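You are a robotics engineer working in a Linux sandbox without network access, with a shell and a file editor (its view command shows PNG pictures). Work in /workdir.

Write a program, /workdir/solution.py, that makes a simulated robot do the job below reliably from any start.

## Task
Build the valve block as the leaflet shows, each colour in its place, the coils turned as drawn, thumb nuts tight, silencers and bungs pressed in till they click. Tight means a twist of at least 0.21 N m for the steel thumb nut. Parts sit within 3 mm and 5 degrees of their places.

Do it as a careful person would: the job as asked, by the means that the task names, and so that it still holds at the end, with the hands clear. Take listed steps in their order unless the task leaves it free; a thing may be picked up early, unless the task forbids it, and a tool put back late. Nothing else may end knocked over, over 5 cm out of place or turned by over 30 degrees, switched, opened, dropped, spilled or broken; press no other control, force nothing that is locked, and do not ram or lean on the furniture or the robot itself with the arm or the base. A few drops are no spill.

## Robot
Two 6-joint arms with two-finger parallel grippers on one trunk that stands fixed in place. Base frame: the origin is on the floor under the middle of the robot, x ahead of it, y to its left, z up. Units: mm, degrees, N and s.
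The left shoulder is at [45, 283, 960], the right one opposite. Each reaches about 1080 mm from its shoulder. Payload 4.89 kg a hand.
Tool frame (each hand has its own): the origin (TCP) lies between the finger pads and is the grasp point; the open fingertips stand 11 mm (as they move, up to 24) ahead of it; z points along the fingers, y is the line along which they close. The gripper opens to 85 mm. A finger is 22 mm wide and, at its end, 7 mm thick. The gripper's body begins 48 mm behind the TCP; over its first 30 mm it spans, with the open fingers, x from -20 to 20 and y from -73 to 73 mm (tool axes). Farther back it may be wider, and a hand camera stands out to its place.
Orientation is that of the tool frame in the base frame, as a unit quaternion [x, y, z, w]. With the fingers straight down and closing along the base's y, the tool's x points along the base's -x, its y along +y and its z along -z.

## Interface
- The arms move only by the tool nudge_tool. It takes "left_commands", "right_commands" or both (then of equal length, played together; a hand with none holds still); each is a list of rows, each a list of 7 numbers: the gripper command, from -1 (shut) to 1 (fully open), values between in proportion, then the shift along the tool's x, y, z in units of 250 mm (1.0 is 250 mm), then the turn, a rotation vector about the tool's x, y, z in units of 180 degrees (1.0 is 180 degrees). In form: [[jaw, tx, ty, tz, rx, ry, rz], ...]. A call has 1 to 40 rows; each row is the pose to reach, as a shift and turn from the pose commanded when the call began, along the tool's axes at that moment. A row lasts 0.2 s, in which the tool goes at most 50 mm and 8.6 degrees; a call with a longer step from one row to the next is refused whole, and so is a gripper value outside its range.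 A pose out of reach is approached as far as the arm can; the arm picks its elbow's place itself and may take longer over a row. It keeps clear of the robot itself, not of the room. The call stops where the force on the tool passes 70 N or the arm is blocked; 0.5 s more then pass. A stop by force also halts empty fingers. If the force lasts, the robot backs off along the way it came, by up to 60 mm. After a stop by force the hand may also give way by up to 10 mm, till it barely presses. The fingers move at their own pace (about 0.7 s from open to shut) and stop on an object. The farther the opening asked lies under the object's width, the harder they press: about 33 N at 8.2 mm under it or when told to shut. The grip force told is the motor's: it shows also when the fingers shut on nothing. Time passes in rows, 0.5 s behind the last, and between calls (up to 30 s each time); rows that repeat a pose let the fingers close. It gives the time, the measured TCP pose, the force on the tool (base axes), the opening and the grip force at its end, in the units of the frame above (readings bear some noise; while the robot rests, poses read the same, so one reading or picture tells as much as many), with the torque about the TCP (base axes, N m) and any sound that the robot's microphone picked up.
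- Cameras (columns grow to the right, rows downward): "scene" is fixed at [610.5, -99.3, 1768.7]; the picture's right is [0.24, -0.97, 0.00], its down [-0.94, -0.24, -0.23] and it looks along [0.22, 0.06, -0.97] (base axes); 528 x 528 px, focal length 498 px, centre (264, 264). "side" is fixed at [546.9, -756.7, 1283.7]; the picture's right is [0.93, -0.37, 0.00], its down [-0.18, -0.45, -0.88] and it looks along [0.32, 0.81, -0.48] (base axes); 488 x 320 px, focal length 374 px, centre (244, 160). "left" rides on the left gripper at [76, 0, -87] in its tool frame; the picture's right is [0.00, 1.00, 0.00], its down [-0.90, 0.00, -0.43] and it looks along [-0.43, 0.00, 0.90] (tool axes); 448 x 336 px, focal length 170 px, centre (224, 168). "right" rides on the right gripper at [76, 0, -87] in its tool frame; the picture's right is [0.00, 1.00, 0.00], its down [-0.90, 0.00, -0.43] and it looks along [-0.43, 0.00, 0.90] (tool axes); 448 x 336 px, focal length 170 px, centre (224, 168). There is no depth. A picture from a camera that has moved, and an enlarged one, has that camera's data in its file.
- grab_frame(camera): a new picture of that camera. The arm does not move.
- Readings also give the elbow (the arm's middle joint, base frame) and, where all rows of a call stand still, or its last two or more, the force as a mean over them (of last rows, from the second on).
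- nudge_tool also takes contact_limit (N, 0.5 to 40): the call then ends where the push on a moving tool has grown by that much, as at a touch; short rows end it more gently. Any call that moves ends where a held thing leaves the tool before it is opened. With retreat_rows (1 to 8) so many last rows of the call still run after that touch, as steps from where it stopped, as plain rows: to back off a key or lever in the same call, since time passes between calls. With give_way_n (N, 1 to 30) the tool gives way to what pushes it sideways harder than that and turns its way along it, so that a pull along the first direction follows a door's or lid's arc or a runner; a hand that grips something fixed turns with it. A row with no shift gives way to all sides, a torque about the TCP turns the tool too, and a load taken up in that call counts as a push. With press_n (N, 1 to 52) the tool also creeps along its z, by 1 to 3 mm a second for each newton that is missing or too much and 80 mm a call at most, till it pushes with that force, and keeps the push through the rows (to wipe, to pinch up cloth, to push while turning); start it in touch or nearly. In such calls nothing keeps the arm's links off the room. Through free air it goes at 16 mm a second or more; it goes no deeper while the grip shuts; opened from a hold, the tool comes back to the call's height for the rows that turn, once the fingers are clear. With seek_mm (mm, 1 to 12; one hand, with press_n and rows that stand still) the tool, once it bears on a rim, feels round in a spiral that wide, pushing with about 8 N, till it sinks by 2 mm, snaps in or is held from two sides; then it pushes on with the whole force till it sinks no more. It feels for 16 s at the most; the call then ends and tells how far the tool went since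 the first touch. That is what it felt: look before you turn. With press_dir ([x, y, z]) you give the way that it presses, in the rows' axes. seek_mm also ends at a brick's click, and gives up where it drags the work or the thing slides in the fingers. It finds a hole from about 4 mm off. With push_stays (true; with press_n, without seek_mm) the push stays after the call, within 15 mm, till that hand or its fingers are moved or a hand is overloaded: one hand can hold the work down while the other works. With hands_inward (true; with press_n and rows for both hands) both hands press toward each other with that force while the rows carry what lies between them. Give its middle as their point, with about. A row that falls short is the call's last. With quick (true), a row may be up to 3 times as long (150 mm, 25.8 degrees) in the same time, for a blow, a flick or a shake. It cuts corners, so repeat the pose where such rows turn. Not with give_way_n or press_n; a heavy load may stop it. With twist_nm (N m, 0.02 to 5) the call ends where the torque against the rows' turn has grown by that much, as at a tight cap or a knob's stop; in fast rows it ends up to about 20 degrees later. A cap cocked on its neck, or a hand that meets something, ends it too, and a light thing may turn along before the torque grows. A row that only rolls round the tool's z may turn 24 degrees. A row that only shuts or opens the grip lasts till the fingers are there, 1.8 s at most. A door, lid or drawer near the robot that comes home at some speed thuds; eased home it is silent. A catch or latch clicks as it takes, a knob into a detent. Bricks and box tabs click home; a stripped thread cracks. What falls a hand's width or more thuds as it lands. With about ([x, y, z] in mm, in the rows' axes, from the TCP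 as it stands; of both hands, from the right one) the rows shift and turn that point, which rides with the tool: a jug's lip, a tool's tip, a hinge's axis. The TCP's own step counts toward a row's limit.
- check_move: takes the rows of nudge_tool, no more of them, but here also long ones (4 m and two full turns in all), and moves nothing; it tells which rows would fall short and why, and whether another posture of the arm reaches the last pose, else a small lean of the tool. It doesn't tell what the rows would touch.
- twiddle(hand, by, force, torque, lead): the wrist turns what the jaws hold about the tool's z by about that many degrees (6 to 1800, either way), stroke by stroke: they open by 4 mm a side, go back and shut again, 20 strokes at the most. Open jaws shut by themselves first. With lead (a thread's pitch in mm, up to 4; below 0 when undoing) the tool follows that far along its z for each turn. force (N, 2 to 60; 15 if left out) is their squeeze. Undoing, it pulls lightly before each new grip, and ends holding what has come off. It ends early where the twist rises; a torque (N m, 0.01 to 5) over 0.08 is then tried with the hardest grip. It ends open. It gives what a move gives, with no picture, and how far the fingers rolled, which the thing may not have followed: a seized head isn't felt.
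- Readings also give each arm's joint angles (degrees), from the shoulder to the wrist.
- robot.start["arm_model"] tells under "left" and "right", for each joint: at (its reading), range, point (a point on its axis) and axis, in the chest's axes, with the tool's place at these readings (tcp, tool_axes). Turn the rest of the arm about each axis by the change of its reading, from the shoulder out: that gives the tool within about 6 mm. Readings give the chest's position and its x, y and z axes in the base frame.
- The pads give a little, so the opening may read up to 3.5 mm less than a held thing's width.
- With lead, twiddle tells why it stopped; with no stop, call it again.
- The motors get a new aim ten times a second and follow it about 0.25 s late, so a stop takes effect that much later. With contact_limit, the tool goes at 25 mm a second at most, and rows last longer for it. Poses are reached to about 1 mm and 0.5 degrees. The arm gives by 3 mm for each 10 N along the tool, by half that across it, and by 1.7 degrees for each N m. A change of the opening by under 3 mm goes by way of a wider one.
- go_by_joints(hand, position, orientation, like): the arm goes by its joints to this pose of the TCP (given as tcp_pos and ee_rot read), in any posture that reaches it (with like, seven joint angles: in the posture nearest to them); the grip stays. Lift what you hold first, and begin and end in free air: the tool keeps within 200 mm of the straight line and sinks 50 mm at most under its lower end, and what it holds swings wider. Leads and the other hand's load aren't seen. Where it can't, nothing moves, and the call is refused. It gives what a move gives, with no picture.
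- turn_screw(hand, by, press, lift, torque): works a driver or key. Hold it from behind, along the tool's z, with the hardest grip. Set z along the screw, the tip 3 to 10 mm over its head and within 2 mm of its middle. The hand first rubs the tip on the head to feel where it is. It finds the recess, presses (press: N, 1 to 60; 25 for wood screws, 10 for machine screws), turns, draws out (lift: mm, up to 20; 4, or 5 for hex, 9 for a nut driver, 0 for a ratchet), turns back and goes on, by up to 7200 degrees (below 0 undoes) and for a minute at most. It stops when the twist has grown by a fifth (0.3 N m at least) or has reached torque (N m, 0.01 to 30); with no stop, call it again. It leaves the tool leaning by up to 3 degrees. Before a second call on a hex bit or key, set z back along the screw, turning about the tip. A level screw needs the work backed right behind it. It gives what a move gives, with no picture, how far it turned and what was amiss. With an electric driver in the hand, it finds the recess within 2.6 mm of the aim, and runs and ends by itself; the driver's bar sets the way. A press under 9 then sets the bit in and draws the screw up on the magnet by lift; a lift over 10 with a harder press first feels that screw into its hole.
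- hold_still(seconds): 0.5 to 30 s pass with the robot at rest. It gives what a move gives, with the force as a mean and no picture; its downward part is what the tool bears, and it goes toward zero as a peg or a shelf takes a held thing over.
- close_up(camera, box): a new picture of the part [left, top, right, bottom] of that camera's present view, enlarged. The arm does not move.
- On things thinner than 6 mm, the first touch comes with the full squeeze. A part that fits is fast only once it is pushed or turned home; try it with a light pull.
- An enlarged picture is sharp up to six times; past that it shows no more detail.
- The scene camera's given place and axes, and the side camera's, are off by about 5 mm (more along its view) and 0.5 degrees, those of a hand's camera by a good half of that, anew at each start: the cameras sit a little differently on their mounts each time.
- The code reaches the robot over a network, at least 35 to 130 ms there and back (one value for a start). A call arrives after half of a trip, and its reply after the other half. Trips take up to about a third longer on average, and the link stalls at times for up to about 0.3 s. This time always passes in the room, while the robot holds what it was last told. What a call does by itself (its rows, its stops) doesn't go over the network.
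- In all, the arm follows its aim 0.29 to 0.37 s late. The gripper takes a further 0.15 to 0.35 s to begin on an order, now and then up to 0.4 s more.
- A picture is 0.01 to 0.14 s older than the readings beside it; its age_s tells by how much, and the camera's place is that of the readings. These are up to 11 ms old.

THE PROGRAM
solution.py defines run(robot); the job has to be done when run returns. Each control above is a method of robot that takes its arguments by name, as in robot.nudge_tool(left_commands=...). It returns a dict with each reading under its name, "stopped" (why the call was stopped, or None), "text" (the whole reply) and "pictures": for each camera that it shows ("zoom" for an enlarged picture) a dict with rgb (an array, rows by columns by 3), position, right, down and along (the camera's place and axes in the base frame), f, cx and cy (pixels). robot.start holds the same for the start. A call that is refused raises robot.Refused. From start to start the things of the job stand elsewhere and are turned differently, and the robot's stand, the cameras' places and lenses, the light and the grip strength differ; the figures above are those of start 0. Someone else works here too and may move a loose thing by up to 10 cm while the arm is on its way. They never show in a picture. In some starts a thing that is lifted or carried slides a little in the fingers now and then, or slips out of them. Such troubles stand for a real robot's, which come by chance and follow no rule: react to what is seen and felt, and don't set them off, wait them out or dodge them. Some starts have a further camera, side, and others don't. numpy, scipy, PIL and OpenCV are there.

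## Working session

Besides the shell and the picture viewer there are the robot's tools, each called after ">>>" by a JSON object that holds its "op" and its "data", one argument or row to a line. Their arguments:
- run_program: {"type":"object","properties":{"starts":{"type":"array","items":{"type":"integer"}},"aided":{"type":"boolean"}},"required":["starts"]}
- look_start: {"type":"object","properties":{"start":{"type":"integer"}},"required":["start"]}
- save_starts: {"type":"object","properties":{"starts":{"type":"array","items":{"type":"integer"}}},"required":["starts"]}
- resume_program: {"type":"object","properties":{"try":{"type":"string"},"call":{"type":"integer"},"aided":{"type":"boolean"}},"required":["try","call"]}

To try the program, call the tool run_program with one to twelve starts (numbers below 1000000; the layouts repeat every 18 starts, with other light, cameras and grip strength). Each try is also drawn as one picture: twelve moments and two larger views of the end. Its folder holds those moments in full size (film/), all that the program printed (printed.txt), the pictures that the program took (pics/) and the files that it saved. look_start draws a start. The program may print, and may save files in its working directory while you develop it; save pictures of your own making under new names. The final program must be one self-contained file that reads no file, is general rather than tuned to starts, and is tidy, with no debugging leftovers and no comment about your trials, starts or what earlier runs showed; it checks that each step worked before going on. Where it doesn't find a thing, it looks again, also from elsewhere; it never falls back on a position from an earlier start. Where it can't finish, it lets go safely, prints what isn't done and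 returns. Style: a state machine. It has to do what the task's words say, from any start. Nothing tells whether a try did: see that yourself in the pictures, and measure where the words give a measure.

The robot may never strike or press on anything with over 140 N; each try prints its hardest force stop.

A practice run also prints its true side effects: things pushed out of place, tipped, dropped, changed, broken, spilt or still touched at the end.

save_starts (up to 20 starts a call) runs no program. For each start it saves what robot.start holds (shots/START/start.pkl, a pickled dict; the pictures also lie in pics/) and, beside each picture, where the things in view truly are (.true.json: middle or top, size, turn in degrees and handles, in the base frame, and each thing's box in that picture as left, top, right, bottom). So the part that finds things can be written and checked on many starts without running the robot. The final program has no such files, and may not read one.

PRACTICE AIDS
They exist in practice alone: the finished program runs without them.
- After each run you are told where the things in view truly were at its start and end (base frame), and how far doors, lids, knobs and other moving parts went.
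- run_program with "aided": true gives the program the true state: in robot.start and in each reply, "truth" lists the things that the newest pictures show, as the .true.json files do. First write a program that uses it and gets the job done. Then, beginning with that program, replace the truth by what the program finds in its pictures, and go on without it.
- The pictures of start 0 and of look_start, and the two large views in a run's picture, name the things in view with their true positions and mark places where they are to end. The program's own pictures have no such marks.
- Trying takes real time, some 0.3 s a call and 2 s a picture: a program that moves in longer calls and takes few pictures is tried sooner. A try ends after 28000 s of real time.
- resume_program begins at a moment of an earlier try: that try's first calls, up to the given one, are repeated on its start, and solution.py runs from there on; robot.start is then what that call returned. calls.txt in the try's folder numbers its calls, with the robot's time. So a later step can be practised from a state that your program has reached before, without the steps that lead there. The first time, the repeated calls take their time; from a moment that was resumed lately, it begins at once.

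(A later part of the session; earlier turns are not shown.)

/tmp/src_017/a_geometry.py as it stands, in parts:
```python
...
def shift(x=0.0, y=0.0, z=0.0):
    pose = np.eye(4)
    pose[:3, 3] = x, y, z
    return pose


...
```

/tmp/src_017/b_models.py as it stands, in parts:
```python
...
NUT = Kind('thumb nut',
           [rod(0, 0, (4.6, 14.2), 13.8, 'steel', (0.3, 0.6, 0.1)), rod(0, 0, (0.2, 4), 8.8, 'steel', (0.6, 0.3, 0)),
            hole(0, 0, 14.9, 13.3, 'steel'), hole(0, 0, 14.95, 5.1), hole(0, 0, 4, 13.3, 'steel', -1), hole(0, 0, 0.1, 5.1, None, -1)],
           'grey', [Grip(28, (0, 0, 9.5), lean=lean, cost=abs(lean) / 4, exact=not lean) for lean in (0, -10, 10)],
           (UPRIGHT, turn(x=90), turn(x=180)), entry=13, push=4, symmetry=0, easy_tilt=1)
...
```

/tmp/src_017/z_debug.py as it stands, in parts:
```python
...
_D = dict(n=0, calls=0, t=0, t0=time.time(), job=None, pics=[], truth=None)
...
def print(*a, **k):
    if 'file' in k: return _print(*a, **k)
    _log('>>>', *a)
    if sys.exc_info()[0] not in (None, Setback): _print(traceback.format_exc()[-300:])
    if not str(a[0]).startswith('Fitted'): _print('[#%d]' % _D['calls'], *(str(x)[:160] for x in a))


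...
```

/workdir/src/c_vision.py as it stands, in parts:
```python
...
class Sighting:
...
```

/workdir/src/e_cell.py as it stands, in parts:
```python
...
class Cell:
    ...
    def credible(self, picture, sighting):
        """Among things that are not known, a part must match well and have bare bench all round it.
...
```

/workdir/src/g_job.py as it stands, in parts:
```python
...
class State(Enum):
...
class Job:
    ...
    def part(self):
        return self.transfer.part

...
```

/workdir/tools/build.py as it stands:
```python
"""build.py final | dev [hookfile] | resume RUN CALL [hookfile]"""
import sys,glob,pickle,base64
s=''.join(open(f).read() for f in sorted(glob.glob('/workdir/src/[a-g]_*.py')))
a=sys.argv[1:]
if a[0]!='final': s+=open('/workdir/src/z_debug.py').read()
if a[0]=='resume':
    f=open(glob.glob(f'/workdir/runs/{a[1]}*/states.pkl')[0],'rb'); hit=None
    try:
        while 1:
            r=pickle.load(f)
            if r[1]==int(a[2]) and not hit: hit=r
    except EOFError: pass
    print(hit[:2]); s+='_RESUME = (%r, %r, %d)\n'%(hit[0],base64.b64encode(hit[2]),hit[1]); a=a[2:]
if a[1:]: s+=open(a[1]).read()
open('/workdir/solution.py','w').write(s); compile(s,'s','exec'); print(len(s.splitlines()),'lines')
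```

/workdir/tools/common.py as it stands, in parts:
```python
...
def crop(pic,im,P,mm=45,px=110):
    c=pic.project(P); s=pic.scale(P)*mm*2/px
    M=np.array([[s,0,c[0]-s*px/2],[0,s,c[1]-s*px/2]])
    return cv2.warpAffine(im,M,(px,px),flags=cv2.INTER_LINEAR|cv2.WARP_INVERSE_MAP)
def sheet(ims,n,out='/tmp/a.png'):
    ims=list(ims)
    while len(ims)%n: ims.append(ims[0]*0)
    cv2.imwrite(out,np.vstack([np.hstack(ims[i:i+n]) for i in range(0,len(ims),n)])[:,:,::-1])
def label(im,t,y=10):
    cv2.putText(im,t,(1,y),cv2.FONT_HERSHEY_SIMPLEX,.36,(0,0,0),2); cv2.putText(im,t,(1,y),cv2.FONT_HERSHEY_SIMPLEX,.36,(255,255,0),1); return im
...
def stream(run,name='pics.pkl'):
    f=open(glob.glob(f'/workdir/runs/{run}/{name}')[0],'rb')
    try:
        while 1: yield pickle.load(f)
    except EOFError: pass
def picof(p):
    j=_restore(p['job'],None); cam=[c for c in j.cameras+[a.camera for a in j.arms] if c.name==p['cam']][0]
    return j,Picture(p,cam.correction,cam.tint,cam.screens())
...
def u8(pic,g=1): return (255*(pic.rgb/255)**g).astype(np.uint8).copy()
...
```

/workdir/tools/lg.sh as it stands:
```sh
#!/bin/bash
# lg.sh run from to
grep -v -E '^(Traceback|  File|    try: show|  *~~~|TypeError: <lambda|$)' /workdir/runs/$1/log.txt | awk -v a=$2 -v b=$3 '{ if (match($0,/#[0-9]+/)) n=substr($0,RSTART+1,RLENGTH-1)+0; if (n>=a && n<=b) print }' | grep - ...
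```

```bash
cd /workdir; cat > /tmp/w.py <<'EOF'
exec(open('/workdir/tools/common.py').read())
for p in stream('021_start116'):
    if p['n'] in (475,480,485,541,662,667):
        j,pic=picof(p); c=j.cell; c.charted[:]=False; c.loose=[q for q in c.loose if q.kind is not NUT]
        print(p['n'],[bool(c.credible(pic,Sighting(NUT,shift(*P,740),1,1))) for P in ((808,-590),(767,-553),(760,-500))])
EOF
python /tmp/w.py; cat tools/t5.py
```

```text
475 [False, False, True]
480 [False, False, True]
485 [False, True, True]
541 [False, False, True]
662 [False, False, True]
667 [False, False, True]
# offline: chains of transfers for tumbled parts.  t5.py run steps N
exec(open('/workdir/tools/common.py').read())
run=sys.argv[1]; steps=[int(x) for x in sys.argv[2].split(',')]; N=int(sys.argv[3])
blobs={}
for s,c,b in stream(run,'states.pkl'):
    if s=='CHOOSE': blobs.setdefault(len(_restore(b,None).cell.fitted),b)
rng=np.random.default_rng(1)
for st in steps:
    res=[];T=[]
    for i in range(N):
        j=_restore(blobs[st],None); kind,seat=j.due; cell=j.cell
        parts=cell.at_hand(kind); part=parts[0]
        for p in parts[1:]: cell.loose.remove(p)
        ob=Obstacles(cell.things(but=part)); skin=np.vstack([np.linspace(s.edge_from,s.edge_to,8).reshape(-1,3) for s in kind.shape])
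        while 1:
            xy=rng.uniform((-300,-200),(300,190)); a=rng.integers(len(kind.attitudes)); yaw=rng.uniform(0,360)
            pose=lying(kind,kind.attitudes[a],yaw+yaw_of(cell.block),apply(cell.block,(*xy,0)),cell.level)
            c=ob.clearance(apply(pose,skin),99)
            if c>0 and (i%2 or c<8): break
        part.pose=pose; chain=[]; t0=time.process_time(); ok=False
        for _ in range(5):
            try: t=choose_transfer(cell,j.arms,kind,seat)
            except Setback: break
            chain.append('%s%s w%d o%d %.0f/%.0f c%.0f'%('' if t.part is part else t.part.kind.name+' ',t.arm.name[0],t.grasp.width,t.grasp.aside,180-tilt_of(t.source@t.tool),180-tilt_of(t.goal@t.tool),t.cost))
            t.part.pose=t.goal
            if t.seats: ok=True; break
        T.append(time.process_time()-t0); res.append(len(chain) if ok else 'X')
        if not ok or i==1: print('  ',kind.name,'ok' if ok else 'FAIL',xy.round(),'att',a,'yaw %.0f gap %.0f'%(yaw,c),chain)
    print(run,kind.name,''.join(map(str,res)),'time mean %.1f max %.1f'%(np.mean(T),max(T)),flush=True)
```

```bash
cd /workdir; cat > exp/full.py <<'EOF'
def _hook(job, state):
    if job.setbacks >= 5 or time.time() - _D['t0'] > 3300: return State.DONE
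EOF
python tools/build.py dev exp/full.py; (OMP_NUM_THREADS=1 nohup sh -c "python tools/t5.py 012_start39 9,12,14 40; python tools/t5.py 012_start43 8,9,12,14 30" > /tmp/t5.out 2>&1 &)
```

```text
2480 lines
```

>>> {"op": "run_program", "data": {
  "starts": [109,112,114,134,117,136,121,124],
  "aided": true
}}

```text
start 109: the program ran to its end; ended at 1155 s after 462 calls; force stops 0; side effects: none; picture: runs/022_start109/film.png
truly, at the start (base frame, mm): red air valve middle [684.0, 83.0, 774.0], turned -153.0 degrees; solenoid coil middle [1001.0, -177.0, 753.0], turned -63.0 degrees; blue air valve middle [936.0, -14.0, 774.0], turned -97.0 degrees; solenoid coil middle [709.0, -89.0, 753.0], turned 129.0 degrees; blue air valve middle [822.0, 245.0, 774.0], turned 115.0 degrees; solenoid coil middle [1024.0, -345.0, 753.0], turned -38.0 degrees; green air valve middle [839.0, 170.0, 774.0], turned -117.0 degrees; solenoid coil middle [709.0, -288.0, 753.0], turned 60.0 degrees; yellow clamp bar middle [943.0, -290.0, 758.0], turned -90.0 degrees; steel thumb nut middle [829.0, -366.0, 747.0], turned 179.0 degrees; steel thumb nut middle [772.0, -428.0, 747.0], turned 91.0 degrees; bronze silencer middle [953.0, 269.0, 764.0], turned -90.0 degrees; bronze silencer middle [953.0, 223.0, 764.0], turned -90.0 degrees; orange port bung middle [953.0, 177.0, 758.0], turned -90.0 degrees; orange port bung middle [953.0, 131.0, 758.0], turned -90.0 degrees
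truly, at the end (base frame, mm): red air valve middle [833.0, 19.0, 804.0], turned -90.0 degrees; solenoid coil middle [847.0, -119.0, 813.0], turned -90.0 degrees; blue air valve middle [833.0, -73.0, 804.0], turned -89.0 degrees; solenoid coil middle [846.0, 20.0, 813.0], turned -90.0 degrees; blue air valve middle [833.0, -27.0, 804.0], turned -89.0 degrees; solenoid coil middle [846.0, -72.0, 813.0], turned -90.0 degrees; green air valve middle [833.0, -119.0, 804.0], turned -90.0 degrees; solenoid coil middle [846.0, -26.0, 813.0], turned -90.0 degrees; yellow clamp bar middle [840.0, -50.0, 830.0], turned 90.0 degrees; steel thumb nut middle [840.0, 56.0, 842.0], turned -122.0 degrees; steel thumb nut middle [840.0, -156.0, 842.0], turned 36.0 degrees; bronze silencer middle [780.0, -128.0, 779.0], turned -45.0 degrees; bronze silencer middle [780.0, 28.0, 779.0], turned -1.0 degrees; orange port bung middle [780.0, -24.0, 772.0], turned -30.0 degrees; orange port bung middle [780.0, -76.0, 772.0], turned -91.0 degrees
[#462] fitted 15 t 1155.2 real 1769

start 112: the program ran to its end; ended at 1294 s after 570 calls; force stops 0; side effects: none; picture: runs/022_start112/film.png
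truly, at the start (base frame, mm): red air valve middle [847.0, 318.0, 774.0], turned -141.0 degrees; solenoid coil middle [657.0, 45.0, 753.0], turned -100.0 degrees; blue air valve middle [981.0, 40.0, 774.0], turned 24.0 degrees; solenoid coil middle [733.0, 88.0, 753.0], turned -106.0 degrees; blue air valve middle [996.0, -61.0, 774.0], turned 105.0 degrees; solenoid coil middle [847.0, 194.0, 753.0], turned 1.0 degrees; green air valve middle [684.0, 198.0, 774.0], turned 97.0 degrees; solenoid coil middle [754.0, -213.0, 753.0], turned 3.0 degrees; yellow clamp bar middle [943.0, -240.0, 758.0], turned -90.0 degrees; steel thumb nut middle [1001.0, -301.0, 747.0], turned 159.0 degrees; steel thumb nut middle [831.0, -241.0, 747.0], turned -54.0 degrees; bronze silencer middle [953.0, 319.0, 764.0], turned -90.0 degrees; bronze silencer middle [953.0, 273.0, 764.0], turned -90.0 degrees; orange port bung middle [953.0, 227.0, 758.0], turned -90.0 degrees; orange port bung middle [953.0, 181.0, 758.0], turned -90.0 degrees
truly, at the end (base frame, mm): red air valve middle [833.0, 69.0, 804.0], turned -90.0 degrees; solenoid coil middle [846.0, 70.0, 813.0], turned -90.0 degrees; blue air valve middle [833.0, 23.0, 804.0], turned -90.0 degrees; solenoid coil middle [845.0, -70.0, 813.0], turned -90.0 degrees; blue air valve middle [833.0, -23.0, 804.0], turned -90.0 degrees; solenoid coil middle [846.0, -22.0, 813.0], turned -90.0 degrees; green air valve middle [833.0, -69.0, 804.0], turned -90.0 degrees; solenoid coil middle [846.0, 24.0, 813.0], turned -90.0 degrees; yellow clamp bar middle [839.0, 1.0, 830.0], turned -90.0 degrees; steel thumb nut middle [840.0, -106.0, 842.0], turned -156.0 degrees; steel thumb nut middle [840.0, 106.0, 842.0], turned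 19.0 degrees; bronze silencer middle [781.0, -78.0, 779.0], turned -61.0 degrees; bronze silencer middle [780.0, 78.0, 779.0], turned -60.0 degrees; orange port bung middle [780.0, 26.0, 772.0], turned -30.0 degrees; orange port bung middle [780.0, -26.0, 772.0], turned -92.0 degrees
[#248] CARRY: the left arm stopped short: stopped in row 7 (left hand): the held thing left the tool; the commanded pose is now the measured one
[#364] GRASP: the thumb nut is not in the fingers
[#570] fitted 15 t 1294.4 real 1979

start 114: the program ran to its end; ended at 1182 s after 490 calls; force stops 0; side effects: none; picture: runs/022_start114/film.png
truly, at the start (base frame, mm): red air valve middle [806.0, 386.0, 774.0], turned -1.0 degrees; solenoid coil middle [796.0, -209.0, 753.0], turned 7.0 degrees; blue air valve middle [686.0, 87.0, 774.0], turned 125.0 degrees; solenoid coil middle [682.0, -199.0, 753.0], turned 2.0 degrees; blue air valve middle [921.0, -18.0, 774.0], turned 61.0 degrees; solenoid coil middle [829.0, -275.0, 753.0], turned 37.0 degrees; green air valve middle [713.0, -135.0, 774.0], turned 172.0 degrees; solenoid coil middle [898.0, -305.0, 753.0], turned -14.0 degrees; yellow clamp bar middle [943.0, -240.0, 758.0], turned -90.0 degrees; steel thumb nut middle [964.0, -426.0, 747.0], turned 50.0 degrees; steel thumb nut middle [1022.0, -221.0, 747.0], turned -42.0 degrees; bronze silencer middle [953.0, 319.0, 764.0], turned -90.0 degrees; bronze silencer middle [953.0, 273.0, 764.0], turned -90.0 degrees; orange port bung middle [953.0, 227.0, 758.0], turned -90.0 degrees; orange port bung middle [953.0, 181.0, 758.0], turned -90.0 degrees
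truly, at the end (base frame, mm): red air valve middle [833.0, 69.0, 804.0], turned -90.0 degrees; solenoid coil middle [846.0, -23.0, 813.0], turned -90.0 degrees; blue air valve middle [833.0, 23.0, 804.0], turned -90.0 degrees; solenoid coil middle [847.0, 69.0, 813.0], turned -90.0 degrees; blue air valve middle [833.0, -23.0, 804.0], turned -90.0 degrees; solenoid coil middle [847.0, 23.0, 813.0], turned -90.0 degrees; green air valve middle [833.0, -69.0, 804.0], turned -90.0 degrees; solenoid coil middle [847.0, -69.0, 813.0], turned -90.0 degrees; yellow clamp bar middle [840.0, -1.0, 830.0], turned -90.0 degrees; steel thumb nut middle [840.0, 106.0, 842.0], turned 5.0 degrees; steel thumb nut middle [840.0, -106.0, 842.0], turned 75.0 degrees; bronze silencer middle [780.0, -78.0, 779.0], turned -30.0 degrees; bronze silencer middle [780.0, 78.0, 779.0], turned -90.0 degrees; orange port bung middle [780.0, 26.0, 772.0], turned -60.0 degrees; orange port bung middle [780.0, -26.0, 772.0], turned -91.0 degrees
[#331] GRASP: the thumb nut is not in the fingers
[#490] fitted 15 t 1181.6 real 1946

start 134: the program ran to its end; ended at 1178 s after 496 calls; force stops 0; side effects: none; picture: runs/022_start134/film.png
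truly, at the start (base frame, mm): red air valve middle [844.0, 320.0, 774.0], turned 136.0 degrees; solenoid coil middle [1002.0, -25.0, 753.0], turned 2.0 degrees; blue air valve middle [693.0, -169.0, 774.0], turned 102.0 degrees; solenoid coil middle [658.0, -362.0, 753.0], turned -112.0 degrees; blue air valve middle [710.0, -92.0, 774.0], turned 106.0 degrees; solenoid coil middle [761.0, -247.0, 753.0], turned -59.0 degrees; green air valve middle [721.0, 185.0, 774.0], turned -54.0 degrees; solenoid coil middle [837.0, -446.0, 753.0], turned 36.0 degrees; yellow clamp bar middle [943.0, -340.0, 758.0], turned -90.0 degrees; steel thumb nut middle [646.0, -291.0, 747.0], turned 82.0 degrees; steel thumb nut middle [763.0, -322.0, 747.0], turned 21.0 degrees; bronze silencer middle [953.0, 219.0, 764.0], turned -90.0 degrees; bronze silencer middle [953.0, 173.0, 764.0], turned -90.0 degrees; orange port bung middle [953.0, 127.0, 758.0], turned -90.0 degrees; orange port bung middle [953.0, 81.0, 758.0], turned -90.0 degrees
truly, at the end (base frame, mm): red air valve middle [833.0, -30.0, 804.0], turned -90.0 degrees; solenoid coil middle [846.0, -168.0, 813.0], turned -90.0 degrees; blue air valve middle [833.0, -76.0, 804.0], turned -90.0 degrees; solenoid coil middle [846.0, -30.0, 813.0], turned -90.0 degrees; blue air valve middle [833.0, -122.0, 804.0], turned -90.0 degrees; solenoid coil middle [846.0, -122.0, 813.0], turned -90.0 degrees; green air valve middle [833.0, -168.0, 804.0], turned -90.0 degrees; solenoid coil middle [846.0, -76.0, 813.0], turned -90.0 degrees; yellow clamp bar middle [840.0, -100.0, 830.0], turned 90.0 degrees; steel thumb nut middle [840.0, 6.0, 842.0], turned -94.0 degrees; steel thumb nut middle [840.0, -206.0, 842.0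], turned -106.0 degrees; bronze silencer middle [780.0, -178.0, 779.0], turned -89.0 degrees; bronze silencer middle [781.0, -22.0, 779.0], turned -90.0 degrees; orange port bung middle [780.0, -74.0, 772.0], turned -45.0 degrees; orange port bung middle [780.0, -126.0, 772.0], turned -30.0 degrees
[#231] CARRY: the right arm stopped short: stopped in row 12 (right hand): the held thing left the tool; the commanded pose is now the measured one
[#342] CARRY: the right arm stopped short: stopped in row 3 (right hand): the held thing left the tool; the commanded pose is now the measured one
[#496] fitted 15 t 1178.3 real 1944

start 117: the program ran to its end; ended at 1424 s after 610 calls; force stops 0; side effects: none; picture: runs/022_start117/film.png
truly, at the start (base frame, mm): red air valve middle [1067.0, 251.0, 774.0], turned -118.0 degrees; solenoid coil middle [732.0, -358.0, 753.0], turned -2.0 degrees; blue air valve middle [759.0, 288.0, 774.0], turned -165.0 degrees; solenoid coil middle [936.0, 66.0, 753.0], turned 121.0 degrees; blue air valve middle [692.0, 66.0, 774.0], turned -110.0 degrees; solenoid coil middle [790.0, -200.0, 753.0], turned 82.0 degrees; green air valve middle [760.0, 421.0, 774.0], turned 33.0 degrees; solenoid coil middle [874.0, -441.0, 753.0], turned 158.0 degrees; yellow clamp bar middle [943.0, -240.0, 758.0], turned -90.0 degrees; steel thumb nut middle [830.0, -336.0, 747.0], turned 61.0 degrees; steel thumb nut middle [814.0, -254.0, 747.0], turned -171.0 degrees; bronze silencer middle [953.0, 319.0, 764.0], turned -90.0 degrees; bronze silencer middle [953.0, 273.0, 764.0], turned -90.0 degrees; orange port bung middle [953.0, 227.0, 758.0], turned -90.0 degrees; orange port bung middle [953.0, 181.0, 758.0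], turned -90.0 degrees
truly, at the end (base frame, mm): red air valve middle [833.0, 69.0, 804.0], turned -90.0 degrees; solenoid coil middle [846.0, 23.0, 813.0], turned -90.0 degrees; blue air valve middle [833.0, -23.0, 804.0], turned -90.0 degrees; solenoid coil middle [846.0, 68.0, 813.0], turned -90.0 degrees; blue air valve middle [833.0, 23.0, 804.0], turned -90.0 degrees; solenoid coil middle [845.0, -69.0, 813.0], turned -90.0 degrees; green air valve middle [833.0, -69.0, 804.0], turned -90.0 degrees; solenoid coil middle [845.0, -23.0, 813.0], turned -89.0 degrees; yellow clamp bar middle [840.0, 0.0, 830.0], turned -90.0 degrees; steel thumb nut middle [840.0, 106.0, 842.0], turned -97.0 degrees; steel thumb nut middle [840.0, -106.0, 842.0], turned 176.0 degrees; bronze silencer middle [780.0, -78.0, 779.0], turned -46.0 degrees; bronze silencer middle [780.0, 78.0, 779.0], turned -61.0 degrees; orange port bung middle [780.0, 26.0, 772.0], turned -16.0 degrees; orange port bung middle [780.0, -26.0, 772.0], turned -75.0 degrees
[#205] CARRY: the right arm stopped short: stopped in row 4 (right hand): the held thing left the tool; the commanded pose is now the measured one
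[#610] fitted 15 t 1424.2 real 2362

start 136: the program ran to its end; ended at 1536 s after 639 calls; force stops 0; side effects: none; picture: runs/022_start136/film.png
truly, at the start (base frame, mm): red air valve middle [551.0, 155.0, 774.0], turned 122.0 degrees; solenoid coil middle [904.0, -485.0, 753.0], turned -124.0 degrees; blue air valve middle [626.0, -90.0, 774.0], turned 74.0 degrees; solenoid coil middle [755.0, -402.0, 753.0], turned -90.0 degrees; blue air valve middle [561.0, -12.0, 774.0], turned -93.0 degrees; solenoid coil middle [1046.0, -392.0, 753.0], turned -104.0 degrees; green air valve middle [856.0, -76.0, 774.0], turned 22.0 degrees; solenoid coil middle [736.0, -289.0, 753.0], turned 37.0 degrees; yellow clamp bar middle [1049.0, -281.0, 758.0], turned -45.0 degrees; steel thumb nut middle [946.0, -106.0, 747.0], turned -54.0 degrees; steel thumb nut middle [956.0, -541.0, 747.0], turned -65.0 degrees; bronze silencer middle [660.0, 122.0, 764.0], turned -45.0 degrees; bronze silencer middle [693.0, 89.0, 764.0], turned -45.0 degrees; orange port bung middle [725.0, 57.0, 758.0], turned -45.0 degrees; orange port bung middle [758.0, 24.0, 758.0], turned -45.0 degrees; valve block leaflet middle [948.0, 108.0, 873.0], turned -42.0 degrees
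truly, at the end (base frame, mm): red air valve middle [752.0, -140.0, 804.0], turned -45.0 degrees; solenoid coil middle [827.0, -195.0, 813.0], turned -46.0 degrees; blue air valve middle [785.0, -172.0, 804.0], turned -45.0 degrees; solenoid coil middle [761.0, -130.0, 813.0], turned -45.0 degrees; blue air valve middle [818.0, -205.0, 804.0], turned -45.0 degrees; solenoid coil middle [859.0, -228.0, 813.0], turned -45.0 degrees; green air valve middle [850.0, -237.0, 804.0], turned -45.0 degrees; solenoid coil middle [794.0, -163.0, 813.0], turned -45.0 degrees; yellow clamp bar middle [806.0, -183.0, 830.0], turned -45.0 degrees; steel thumb nut middle [731.0, -109.0, 842.0], turned -80.0 degrees; steel thumb nut middle [956.0, -541.0, 747.0], turned -65.0 degrees; bronze silencer middle [660.0, 122.0, 764.0], turned -45.0 degrees; bronze silencer middle [693.0, 89.0, 764.0], turned -45.0 degrees; orange port bung middle [725.0, 57.0, 758.0], turned -45.0 degrees; orange port bung middle [758.0, 24.0, 758.0], turned -45.0 degrees
[#341] GRASP: the hand touched something on its way down to the thumb nut
[#633] APPROACH: the hand does not get at the thumb nut
[#635] APPROACH: the hand does not get at the thumb nut
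[#637] APPROACH: the hand does not get at the thumb nut
[#639] APPROACH: the hand does not get at the thumb nut
[#639] fitted 10 t 1535.8 real 2298

start 121: the program ran to its end; ended at 1115 s after 465 calls; force stops 0; side effects: none; picture: runs/022_start121/film.png
truly, at the start (base frame, mm): red air valve middle [672.0, 143.0, 774.0], turned -68.0 degrees; solenoid coil middle [707.0, -191.0, 753.0], turned -158.0 degrees; blue air valve middle [748.0, 182.0, 774.0], turned 140.0 degrees; solenoid coil middle [996.0, -29.0, 753.0], turned 104.0 degrees; blue air valve middle [924.0, 10.0, 774.0], turned -148.0 degrees; solenoid coil middle [849.0, -196.0, 753.0], turned -50.0 degrees; green air valve middle [801.0, 252.0, 774.0], turned 94.0 degrees; solenoid coil middle [782.0, -210.0, 753.0], turned 138.0 degrees; yellow clamp bar middle [943.0, -240.0, 758.0], turned -90.0 degrees; steel thumb nut middle [686.0, -105.0, 747.0], turned 92.0 degrees; steel thumb nut middle [990.0, -320.0, 747.0], turned 174.0 degrees; bronze silencer middle [953.0, 319.0, 764.0], turned -90.0 degrees; bronze silencer middle [953.0, 273.0, 764.0], turned -90.0 degrees; orange port bung middle [953.0, 227.0, 758.0], turned -90.0 degrees; orange port bung middle [953.0, 181.0, 758.0], turned -90.0 degrees
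truly, at the end (base frame, mm): red air valve middle [833.0, 69.0, 804.0], turned -90.0 degrees; solenoid coil middle [845.0, 69.0, 813.0], turned -90.0 degrees; blue air valve middle [833.0, 23.0, 804.0], turned -90.0 degrees; solenoid coil middle [845.0, -68.0, 813.0], turned -90.0 degrees; blue air valve middle [833.0, -23.0, 804.0], turned -90.0 degrees; solenoid coil middle [845.0, -22.0, 813.0], turned -90.0 degrees; green air valve middle [833.0, -69.0, 804.0], turned -90.0 degrees; solenoid coil middle [846.0, 22.0, 813.0], turned -90.0 degrees; yellow clamp bar middle [840.0, 0.0, 830.0], turned -90.0 degrees; steel thumb nut middle [840.0, 106.0, 842.0], turned -21.0 degrees; steel thumb nut middle [840.0, -106.0, 842.0], turned 109.0 degrees; bronze silencer middle [780.0, -78.0, 779.0], turned -31.0 degrees; bronze silencer middle [780.0, 78.0, 779.0], turned -46.0 degrees; orange port bung middle [780.0, 26.0, 772.0], turned -46.0 degrees; orange port bung middle [780.0, -26.0, 772.0], turned -104.0 degrees
[#465] fitted 15 t 1115.1 real 1730

start 124: the program ran to its end; ended at 1154 s after 479 calls; force stops 0; side effects: none; picture: runs/022_start124/film.png
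truly, at the start (base frame, mm): red air valve middle [704.0, 32.0, 774.0], turned 145.0 degrees; solenoid coil middle [1018.0, -153.0, 753.0], turned -12.0 degrees; blue air valve middle [911.0, -76.0, 774.0], turned 21.0 degrees; solenoid coil middle [645.0, -93.0, 753.0], turned 8.0 degrees; blue air valve middle [991.0, -32.0, 774.0], turned -103.0 degrees; solenoid coil middle [907.0, 118.0, 753.0], turned 67.0 degrees; green air valve middle [887.0, 225.0, 774.0], turned 170.0 degrees; solenoid coil middle [734.0, -150.0, 753.0], turned 130.0 degrees; yellow clamp bar middle [943.0, -240.0, 758.0], turned -90.0 degrees; steel thumb nut middle [785.0, -289.0, 747.0], turned 110.0 degrees; steel thumb nut middle [724.0, -226.0, 747.0], turned 86.0 degrees; bronze silencer middle [953.0, 319.0, 764.0], turned -90.0 degrees; bronze silencer middle [953.0, 273.0, 764.0], turned -90.0 degrees; orange port bung middle [953.0, 227.0, 758.0], turned -90.0 degrees; orange port bung middle [953.0, 181.0, 758.0], turned -90.0 degrees; blue plug middle [820.0, -523.0, 763.0], turned 90.0 degrees
truly, at the end (base frame, mm): red air valve middle [833.0, 69.0, 804.0], turned -90.0 degrees; solenoid coil middle [846.0, -69.0, 813.0], turned -90.0 degrees; blue air valve middle [833.0, 23.0, 804.0], turned -90.0 degrees; solenoid coil middle [846.0, 69.0, 813.0], turned -90.0 degrees; blue air valve middle [833.0, -23.0, 804.0], turned -90.0 degrees; solenoid coil middle [846.0, 24.0, 813.0], turned -90.0 degrees; green air valve middle [833.0, -69.0, 804.0], turned -89.0 degrees; solenoid coil middle [846.0, -24.0, 813.0], turned -90.0 degrees; yellow clamp bar middle [840.0, 0.0, 830.0], turned -90.0 degrees; steel thumb nut middle [840.0, 106.0, 842.0], turned 50.0 degrees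; steel thumb nut middle [840.0, -106.0, 842.0], turned 92.0 degrees; bronze silencer middle [780.0, -78.0, 779.0], turned -89.0 degrees; bronze silencer middle [780.0, 78.0, 779.0], turned -39.0 degrees; orange port bung middle [780.0, -26.0, 772.0], turned -45.0 degrees; orange port bung middle [780.0, 26.0, 772.0], turned -74.0 degrees
[#479] fitted 15 t 1153.7 real 1778
```

```bash
grep -v " ok " /tmp/t5.out | cut -c1-150
```

```text
   thumb nut FAIL [-127.  176.] att 1 yaw 257 gap 34 []
012_start39 thumb nut 33323353333431422223233X1122324132313112 time mean 1.8 max 6.8
   silencer FAIL [10. 39.] att 0 yaw 257 gap 3 []
   silencer FAIL [-28.  35.] att 0 yaw 13 gap 0 []
012_start39 silencer 122112222122212X222222X22221221121212211 time mean 4.6 max 12.0
   bung FAIL [-20.  36.] att 0 yaw 4 gap 4 []
   bung FAIL [-28.  38.] att 1 yaw 259 gap 7 []
   bung FAIL [-272.  136.] att 1 yaw 140 gap 0 []
012_start39 bung 322231222221X222222232X222222322X2231222 time mean 8.7 max 28.9
   clamp bar FAIL [  54. -190.] att 2 yaw 242 gap 3 ['l w8 o0 0/30 c15', 'l w19 o0 0/0 c9', 'l w19 o0 0/0 c9', 'l w19 o0 0/0 c9', 'l w19 o0 0/0 c9']
   clamp bar FAIL [ 199. -176.] att 2 yaw 59 gap 70 ['l w19 o0 30/0 c15', 'l w19 o0 0/0 c9', 'l w19 o0 0/0 c9', 'l w19 o0 0/0 c9', 'l w19 o0 0/0 c9']
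   clamp bar FAIL [-234. -121.] att 1 yaw 113 gap 89 ['l w14 o0 33/33 c19', 'l w19 o0 30/30 c11', 'l w19 o0 0/0 c9', 'l w19 o0 0/0 c9', 'l w19 o0 0/0 
   clamp bar FAIL [ 63. 114.] att 2 yaw 131 gap 6 ['l w14 o0 15/15 c15', 'l w19 o0 0/0 c9', 'l w19 o0 0/0 c9', 'l w19 o0 0/0 c9', 'l w19 o0 0/0 c9']
   clamp bar FAIL [ 156. -190.] att 1 yaw 161 gap 41 ['l w14 o0 21/21 c15', 'l w19 o0 0/0 c9', 'l w19 o0 0/0 c9', 'l w19 o0 0/0 c9', 'l w19 o0 0/0 c9'
   clamp bar FAIL [ -20. -164.] att 2 yaw 222 gap 2 ['l w14 o0 15/15 c15', 'l w19 o0 0/0 c9', 'l w19 o0 0/0 c9', 'l w19 o0 0/0 c9', 'l w19 o0 0/0 c9']
   clamp bar FAIL [-286. -174.] att 2 yaw 347 gap 99 ['l w14 o0 15/15 c14', 'l w19 o0 0/0 c9', 'l w19 o0 0/0 c9', 'l w19 o0 0/0 c9', 'l w19 o0 0/0 c9'
   clamp bar FAIL [-195.  -11.] att 1 yaw 135 gap 1 ['l w14 o0 17/17 c15', 'l w19 o0 0/0 c9', 'l w19 o0 0/0 c9', 'l w19 o0 0/0 c9', 'l w19 o0 0/0 c9']
   clamp bar FAIL [ -43. -152.] att 1 yaw 348 gap 45 ['r w14 o0 15/15 c15', 'l w19 o0 0/0 c9', 'l w19 o0 0/0 c9', 'l w19 o0 0/0 c9', 'l w19 o0 0/0 c9'
   clamp bar FAIL [188. -18.] att 1 yaw 98 gap 5 ['l w8 o0 15/33 c18', 'l w19 o0 0/0 c9', 'l w19 o0 0/0 c9', 'l w19 o0 0/0 c9', 'l w19 o0 0/0 c9']
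   clamp bar FAIL [-133.   77.] att 2 yaw 78 gap 1 ['l w14 o0 15/15 c14', 'l w19 o0 0/0 c9', 'l w19 o0 0/0 c9', 'l w19 o0 0/0 c9', 'l w19 o0 0/0 c9']
   clamp bar FAIL [134. 114.] att 1 yaw 226 gap 1 ['l w8 o0 0/30 c15', 'l w19 o0 0/0 c9', 'l w19 o0 0/0 c9', 'l w19 o0 0/0 c9', 'l w19 o0 0/0 c9']
   clamp bar FAIL [-288.  -87.] att 1 yaw 7 gap 44 ['l w14 o0 15/15 c15', 'l w19 o0 0/0 c9', 'l w19 o0 0/0 c9', 'l w19 o0 0/0 c9', 'l w19 o0 0/0 c9']
   clamp bar FAIL [ 258. -109.] att 2 yaw 174 gap 5 ['r w14 o0 33/33 c23', 'l w19 o0 0/0 c9', 'l w19 o0 0/0 c9', 'l w19 o0 0/0 c9', 'l w19 o0 0/0 c9']
   clamp bar FAIL [62. 50.] att 1 yaw 156 gap 1 ['l w14 o0 17/17 c18', 'l w19 o0 0/0 c9', 'l w19 o0 0/0 c9', 'l w19 o0 0/0 c9', 'l w19 o0 0/0 c9']
   clamp bar FAIL [ 218. -143.] att 2 yaw 156 gap 1 ['r w14 o0 33/33 c18', 'l w19 o0 0/0 c9', 'l w19 o0 0/0 c9', 'l w19 o0 0/0 c9', 'l w19 o0 0/0 c9']
   clamp bar FAIL [175. -49.] att 2 yaw 111 gap 6 ['l w14 o0 15/15 c15', 'l w19 o0 0/0 c9', 'l w19 o0 0/0 c9', 'l w19 o0 0/0 c9', 'l w19 o0 0/0 c9']
   clamp bar FAIL [ -92. -126.] att 2 yaw 345 gap 28 ['r w8 o0 0/30 c15', 'l w19 o0 0/0 c9', 'l w19 o0 0/0 c9', 'l w19 o0 0/0 c9', 'l w19 o0 0/0 c9']
   clamp bar FAIL [283. 127.] att 1 yaw 170 gap 1 ['l w8 o0 15/33 c18', 'l w19 o0 0/0 c9', 'l w19 o0 0/0 c9', 'l w19 o0 0/0 c9', 'l w19 o0 0/0 c9']
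   clamp bar FAIL [-171.   71.] att 2 yaw 47 gap 4 ['l w8 o0 0/30 c16', 'l w19 o0 0/0 c9', 'l w19 o0 0/0 c9', 'l w19 o0 0/0 c9', 'l w19 o0 0/0 c9']
   clamp bar FAIL [ 110. -117.] att 1 yaw 214 gap 0 ['l w14 o0 15/15 c16', 'l w19 o0 0/0 c9', 'l w19 o0 0/0 c9', 'l w19 o0 0/0 c9', 'l w19 o0 0/0 c9']
   clamp bar FAIL [-262.  -55.] att 1 yaw 109 gap 37 ['l w14 o0 33/33 c19', 'l w19 o0 30/30 c11', 'l w19 o0 0/0 c9', 'l w19 o0 0/0 c9', 'l w19 o0 0/0 
012_start43 clamp bar 11XX1XXXXXXXXXXXX1XXXX1XX1X11X time mean 3.1 max 6.3
   thumb nut FAIL [143. -69.] att 1 yaw 0 gap 5 []
012_start43 thumb nut 3432313112331322X1213142133123 time mean 2.7 max 10.7
012_start43 silencer 222222212222222212222122212222 time mean 8.0 max 33.8
012_start43 bung 323232222222323233223222223223 time mean 13.3 max 36.0
```

```bash
cd /workdir; f() { tools/lg.sh 022_start$1 $2 $3 130 | grep -E "== (APPR|GRASP|SEARCH|SURVEY|FOLLOW)|>>>|see thumb|gripped|pic" | sed -e 's/ t[0-9]* real [0-9]*//' | awk '/pic/ {p=$1 " " $3; next} /see/ {print p, $0; next} {print}' | grep -E "thumb|SURVEY|gripped N" | cut -c1-125| head -$4; echo; }; f 136 0 400 26; f 114 0 345 14;  f 112 0 375 14; f 117 0 600 24
```

```text
== SURVEY #46
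#47 scene  see thumb nut [ 947.5 -104.1 749.6] 0.0 tilt 0 0.91 0.72 True
#49 scene  see thumb nut [ 947.5 -104.3 749.6] 0.0 tilt 0 0.93 0.79 True
#53 scene  see thumb nut [1134. -553.2 749.6] 0.0 tilt 0 0.74 0.66 True
#53 scene  see thumb nut [ 957.1 -540.4 749.6] 0.0 tilt 0 1.00 0.82 True
== APPROACH #278 thumb nut right w28 tilt 15/15 cost 6.3 [ 947.5 -104.3 740.2] [ 546.7 -142.8 740.2] [-4.6 0. 26.7]
#282 right  see thumb nut [ 947.2 -105. 749.6] 0.0 tilt 0 0.83 0.88 True
== GRASP #282 thumb nut right w28 tilt 15/15 cost 4.8 [ 947.2 -105. 740.2] [ 546.7 -142.8 740.2] [-4.6 0. 26.7]
== APPROACH #295 thumb nut right w28 tilt 0/0 cost 1.5 [ 546.8 -142.2 741.4] [ 731.7 -107.9 834.3] [-0. 0. 26.3]
#300 right  see thumb nut [ 546.5 -141.5 750.8] -45.0 tilt 0 0.91 0.86 True
== GRASP #300 thumb nut right w28 tilt 0/0 cost 0.0 [ 546.5 -141.5 741.4] [ 731.7 -107.9 834.3] [-0. 0. 26.3]
>>> Fitted: thumb nut
== APPROACH #322 thumb nut right w28 tilt 53/53 cost 23.6 [1134. -553.2 740.2] [ 636.7 -217.8 740.2] [12.4 -3.4 28.
#327 right  see thumb nut [1135.1 -549.7 749.6] 0.0 tilt 0 0.64 0.54 False
#327 right  see thumb nut [1091.3 -572.4 754.3] -84.2 tilt 90 0.76 0.52 False
#327 right  see thumb nut [1135.2 -549.7 749.6] 0.0 tilt 0 0.65 0.50 False
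#328 right  see thumb nut [1137.1 -549.3 749.6] 0.0 tilt 0 0.68 0.54 False
#328 right  see thumb nut [1136.5 -547.5 754.3] 50.4 tilt 90 0.62 0.68 False
#328 right  see thumb nut [1151. -678.3 749.6] 0.0 tilt 0 0.69 0.42 False
#328 right  see thumb nut [1227.2 -640.8 749.6] 0.0 tilt 0 0.78 0.48 False
#328 right  see thumb nut [1093.4 -570.3 754.3] 132.7 tilt 90 0.67 0.63 False
#328 right  see thumb nut [1133.7 -551.4 754.3] 49.6 tilt 90 0.73 0.61 False
== SURVEY #328
#333 scene  see thumb nut [1135.2 -551.2 749.6] 0.0 tilt 0 0.68 0.69 True
== APPROACH #333 thumb nut right w28 tilt 53/53 cost 24.2 [1134. -553.2 740.2] [ 636.7 -217.8 740.2] [12.4 -3.4 28.
#338 right  see thumb nut [1135.4 -549.7 749.6] 0.0 tilt 0 0.66 0.47 False

== SURVEY #45
#49 scene  see thumb nut [1021.6 -222.2 749.7] 0.0 tilt 0 0.87 0.85 True
#52 scene  see thumb nut [1021.5 -222. 749.7] 0.0 tilt 0 0.89 0.81 True
#56 scene  see thumb nut [ 812.2 -623.6 749.7] 0.0 tilt 0 0.66 0.53 False
#56 scene  see thumb nut [ 808.6 -566.7 749.7] 0.0 tilt 0 0.71 0.42 False
#56 scene  see thumb nut [ 807.9 -488.8 749.7] 0.0 tilt 0 0.77 0.65 True
#56 scene  see thumb nut [ 963.4 -427.2 749.7] 0.0 tilt 0 0.82 0.89 True
#258 right  see thumb nut [1022.3 -221.1 749.7] 0.0 tilt 0 0.95 0.79 True
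== APPROACH #275 thumb nut right w28 tilt 8/8 cost 6.4 [ 963.4 -427.2 740.3] [700.2 -4.3 740.3] [-2.2 0. 26.2]
#280 right  see thumb nut [ 965.3 -424.9 749.7] 0.0 tilt 0 0.95 0.85 True
== GRASP #280 thumb nut right w28 tilt 8/8 cost 4.9 [ 965.3 -424.9 740.3] [700.2 -4.3 740.3] [-2.2 0. 26.2]
== APPROACH #293 thumb nut left w28 tilt 0/0 cost 1.8 [700.7 -3.7 741.7] [840.6 106.7 834.3] [-0. 0. 26.3]
#300 left  see thumb nut [699.9 -3.6 751.1] -30.2 tilt 0 0.94 0.84 True
== GRASP #300 thumb nut left w28 tilt 0/0 cost 0.0 [699.9 -3.6 741.7] [840.6 106.7 834.3] [-0. 0. 26.3]

== SURVEY #45
#46 scene  see thumb nut [663.8 46.1 749.8] 0.0 tilt 0 0.68 0.34 False
#49 scene  see thumb nut [1002.4 -303.3 749.8] 0.0 tilt 0 0.92 0.79 True
#49 scene  see thumb nut [ 830.7 -242.4 749.8] 0.0 tilt 0 0.99 0.83 True
#217 right  see thumb nut [ 831.7 -242. 749.8] 0.0 tilt 0 0.93 0.86 True
== SURVEY #250
#338 right  see thumb nut [1002.1 -301.3 749.8] 0.0 tilt 0 0.96 0.80 True
== APPROACH #357 thumb nut right w28 tilt 0/0 cost 6.3 [ 831.7 -242. 740.4] [ 700.8 -140.6 740.4] [-0. 0. 24.3]
#361 right  see thumb nut [ 831.7 -241.5 749.8] 0.0 tilt 0 0.98 0.79 True
== GRASP #361 thumb nut right w28 tilt 0/0 cost 4.8 [ 831.7 -241.5 740.4] [ 700.8 -140.6 740.4] [-0. 0. 24.3]
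>>> GRASP: the thumb nut is not in the fingers
== SURVEY #365
#369 scene  see thumb nut [ 859.9 -192.3 749.8] 0.0 tilt 0 0.97 0.82 True
== APPROACH #369 thumb nut right w28 tilt 0/0 cost 6.6 [ 859.9 -192.3 740.4] [ 700.8 -140.6 740.4] [-0. 0. 24.3]

== SURVEY #45
#48 scene  see thumb nut [ 829.1 -336.2 749.8] 0.0 tilt 0 0.95 0.77 True
#48 scene  see thumb nut [ 813.3 -254.6 749.8] 0.0 tilt 0 0.96 0.80 True
#55 scene  see thumb nut [ 829. -336.1 749.8] 0.0 tilt 0 0.95 0.79 True
#55 scene  see thumb nut [ 810.2 -565.2 749.8] 0.0 tilt 0 0.71 0.43 False
#55 scene  see thumb nut [ 809.7 -490.8 749.8] 0.0 tilt 0 0.80 0.52 False
#200 right  see thumb nut [ 813.6 -254.3 749.8] 0.0 tilt 0 0.85 0.90 True
== SURVEY #207
#211 scene  see thumb nut [ 829.1 -336.1 749.8] 0.0 tilt 0 0.95 0.85 True
#211 scene  see thumb nut [ 814.2 -255.9 749.8] 0.0 tilt 0 0.88 0.82 True
#215 scene  see thumb nut [ 829. -336.2 749.8] 0.0 tilt 0 0.95 0.78 True
#215 scene  see thumb nut [ 810.2 -564.2 749.8] 0.0 tilt 0 0.70 0.38 False
#215 scene  see thumb nut [ 809.1 -490.7 749.8] 0.0 tilt 0 0.78 0.54 False
#218 scene  see thumb nut [ 703. -456.7 749.8] 0.0 tilt 0 0.70 0.31 False
#219 scene  see thumb nut [1089. -566.8 749.8] 0.0 tilt 0 0.69 0.34 False
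#285 right  see thumb nut [ 814.7 -255.4 749.8] 0.0 tilt 0 0.79 0.86 True
#286 right  see thumb nut [ 815. -255.2 749.8] 0.0 tilt 0 0.68 0.84 True
== SURVEY #286
#290 scene  see thumb nut [ 829.1 -336.2 749.8] 0.0 tilt 0 0.95 0.86 True
#290 scene  see thumb nut [ 814.2 -255.9 749.8] 0.0 tilt 0 0.88 0.82 True
#294 scene  see thumb nut [ 829. -336.2 749.8] 0.0 tilt 0 0.95 0.77 True
#294 scene  see thumb nut [ 811. -565.1 749.8] 0.0 tilt 0 0.74 0.35 False
#294 scene  see thumb nut [ 809.9 -490.9 749.8] 0.0 tilt 0 0.81 0.56 True
#297 scene  see thumb nut [ 702.7 -457.3 749.8] 0.0 tilt 0 0.70 0.34 False
```

```bash
cd /workdir; tools/lg.sh 022_start114 325 338 150 | grep -v "^ #.*pic" | head -20; tools/lg.sh 022_start136 333 350 150 | grep -v "see " | head -20;  tools/lg.sh 022_start117 205 345 130 | grep -E "== (APPR|GRASP|SEARCH|SURVEY|FOLLOW|READ)|>>>|see coil.*(True|0\.[5-9]. False)" | sed -e 's/ t[0-9]* real [0-9]*//' | head -24; cat > /tmp/v.py <<'EOF'
exec(open('/workdir/tools/common.py').read())
ims=[]
for p in stream('022_start136'):
    if p['n'] in (53,327):
        j,pic=picof(p); ims.append(label(crop(pic,u8(pic,.8),np.array([1134,-553,750.]),90,300),str(p['n'])))
for p in stream('022_start117'):
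    if p['n'] in (285,):
        j,pic=picof(p); ims.append(label(crop(pic,u8(pic,.6),j.part.centre,60,300),str(p['n']))); print([t for t in p['truth'] if 'coil' in t['name']], j.part.centre)
sheet(ims,3)
EOF
python /tmp/v.py
```

```text
 #325 nudge r 19 t728 [1014.8,-219.2,890.7] F [0.8,0.4,-0.4] w 37.4 
 #327 nudge r 4 t731 [1014.3,-220.3,846.2] F [-0.2,-0.1,0.7] w 37.4 
 truth [1022.0,-221.0,747.0] -42.0 0 [740.0,755.0]
 see thumb nut [1022.5 -220.3 749.7] 0.0 tilt 0 0.79 0.88 True
== GRASP #328 t731 real 1318 thumb nut right w28 tilt 22/23 cost 5.3 [1022.5 -220.3 740.3] [685.2 175.7 740.3] [-7.2 0. 26.9]
 #329 nudge r 3 t733 [1014.8,-220.7,841.3] F [0.3,-0.1,-0.6] w 37.4 
 #330 nudge r 20 t738 [1015.3,-220.4,765.5] F [-0.2,-0.3,0.4] w 37.4 CL 
 #331 nudge r 1 t740 [1015.4,-220.3,766.2] F [0.2,0.4,2.6] w 0.2 
>>> GRASP: the thumb nut is not in the fingers
== RECOVER #331 t740 real 1326
 #332 nudge r 1 t741 [1016.0,-220.7,765.0] F [-0.4,-0.2,-0.3] w 36.9 
== SURVEY #332 t741 real 1327
 #333 nudge r 8 t744 [1014.3,-220.8,891.3] F [-0.6,-0.3,0.7] w 36.9 
 #334 nudge r 19 t748 [329.5,-330.2,1059.7] F [-0.4,-0.1,-0.2] w 36.9 
 see thumb nut [1064.5 -271.1 749.7] 0.0 tilt 0 0.86 0.87 True
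== CHOOSE #336 t749 real 1338
== APPROACH #336 t749 real 1339 thumb nut right w28 tilt 30/30 cost 8.3 [1064.5 -271.1 740.3] [685.2 175.7 740.3] [-9.9 0. 26.7]
 #337 nudge r 19 t756 [1053.8,-274.6,892.4] F [-0.1,0.4,-0.3] w 36.9 
 #333 pic scene
== CHOOSE #333 t744 real 1356
== APPROACH #333 t744 real 1358 thumb nut right w28 tilt 53/53 cost 24.2 [1134. -553.2 740.2] [ 636.7 -217.8 740.2] [12.4 -3.4 28.8]
 #334 nudge r 20 t751 [849.3,-452.8,940.3] F [-0.4,0.2,0.3] w 37.1 
 #335 nudge r 12 t754 [1121.8,-548.2,894.5] F [-0.4,-0.5,-0.4] w 37.1 
 #337 nudge r 4 t757 [1121.9,-549.5,847.0] F [0.3,-1.0,0.6] w 37.1 
 #338 pic right
 truth [956.0,-541.0,747.0] -65.0 0 [740.0,755.0]
 #339 pic right
 truth [956.0,-541.0,747.0] -65.0 0 [740.0,755.0]
== GRASP #339 t757 real 1380 thumb nut right w28 tilt 61/61 cost 24.5 [1136.2 -548.3 740.2] [ 636.7 -217.8 740.2] [14. -3. 26.6]
 #340 nudge r 3 t763 [1122.4,-545.2,841.6] F [0.1,-0.3,-0.6] w 37.1 
 #341 nudge r 20 t768 [1122.5,-544.7,772.2] F [0.1,-0.3,-0.3] w 37.1 CL ['the right forearm leant on something,up to 17 N']
>>> GRASP: the hand touched something on its way down to the thumb nut
== RECOVER #341 t768 real 1388
 #342 nudge r 1 t769 [1122.5,-544.7,772.3] F [-0.1,-0.1,-0.7] w 37.1 ['the right forearm leant on something,up to 18 N']
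== SURVEY #342 t769 real 1389
 #343 nudge r 7 t771 [1121.4,-545.3,890.9] F [-0.5,-0.3,-0.4] w 37.1 ['the right forearm leant on something,up to 18 N']
 #344 nudge r 20 t776 [688.0,-403.0,969.6] F [0.3,-0.8,-0.2] w 37.1 
 #345 nudge r 14 t780 [329.7,-330.4,1059.7] F [0.8,-0.4,0.0] w 37.1 
>>> CARRY: the right arm stopped short: stopped in row 4 (right hand): the held thing left the tool; the commanded pose is now the
== SURVEY #207
 see coil [ 731.4 -365.2 753.4] -1.9 tilt 0 0.86 0.86 True
 see coil [ 731.4 -365.2 753.4] -1.8 tilt 0 0.86 0.85 True
 see coil [ 875.7 -436.1 753.4] 157.6 tilt 0 0.95 0.92 True
 see coil [ 875.7 -436.1 753.4] 157.5 tilt 0 0.95 0.88 True
 see coil [ 806.9 -217.9 753.4] -109.3 tilt 90 0.77 0.63 True
== APPROACH #233 coil right w42 tilt 8/8 cost 2.2 [ 731.4 -365.2 740.4] [839.3 23.3 800.5] [ 2. 6. 28.1]
 see coil [ 731.6 -364.1 753.4] -1.8 tilt 0 0.74 0.83 True
== GRASP #237 coil right w42 tilt 8/8 cost 0.4 [ 731.6 -364.1 740.4] [839.3 23.3 800.5] [ 2. 6. 28.1]
>>> Fitted: coil
== APPROACH #257 coil right w42 tilt 0/0 cost 5.5 [ 875.7 -436.1 740.4] [839.3 -22.7 800.5] [ 0. 6. 28.2]
 see coil [ 876.2 -435.7 753.4] 157.6 tilt 0 0.90 0.89 True
== GRASP #262 coil right w42 tilt 0/0 cost 4.0 [ 876.2 -435.7 740.4] [839.3 -22.7 800.5] [ 0. 6. 28.2]
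>>> Fitted: coil
== APPROACH #280 coil right w42 tilt 38/52 cost 9.4 [ 811.2 -205.6 753.4] [684.3 175.3 740.4] [15.3 6. 24.7]
 see coil [ 803.4 -222.6 753.3] 80.8 tilt 0 0.74 0.55 False
 see coil [ 803.5 -222.6 753.3] 80.9 tilt 0 0.75 0.56 False
 see coil [ 803.6 -223.1 753.3] -99.7 tilt 180 0.74 0.60 False
 see coil [ 803.5 -223.6 753.4] 80.1 tilt 0 0.75 0.57 False
 see coil [ 803.4 -223.7 753.4] 79.9 tilt 0 0.74 0.56 False
== SURVEY #286
 see coil [261.7 -37.1 753.3] 120.6 tilt 90 0.39 0.56 False
 see coil [ 806.9 -218.2 753.4] -110.2 tilt 90 0.76 0.63 True
[{'name': 'solenoid coil', 'centre': [846.0, 23.0, 813.0], 'size': [26.0, 42.0, 26.0], 'yaw': -90.0, 'tilt': 0, 'foot_top_z': [800.0, 826.0]}, {'name': 'solenoid coil', 'centre': [846.0, 68.0, 813.0], 'size': [26.0, 42.0, 26.0], 'yaw': -90.0, 'tilt': 0, 'foot_top_z': [800.0, 826.0]}, {'name': 'solenoid coil', 'centre': [798.0, -221.0, 758.0], 'size': [26.0, 42.0, 26.0], 'yaw': 81.0, 'tilt': 55, 'foot_top_z': [740.0, 776.0]}, {'name': 'solenoid coil', 'centre': [845.0, -23.0, 813.0], 'size': [26.0, 42.0, 26.0], 'yaw': -89.0, 'tilt': 0, 'foot_top_z': [800.0, 826.0]}] [ 806.85 -217.91  753.38]
```

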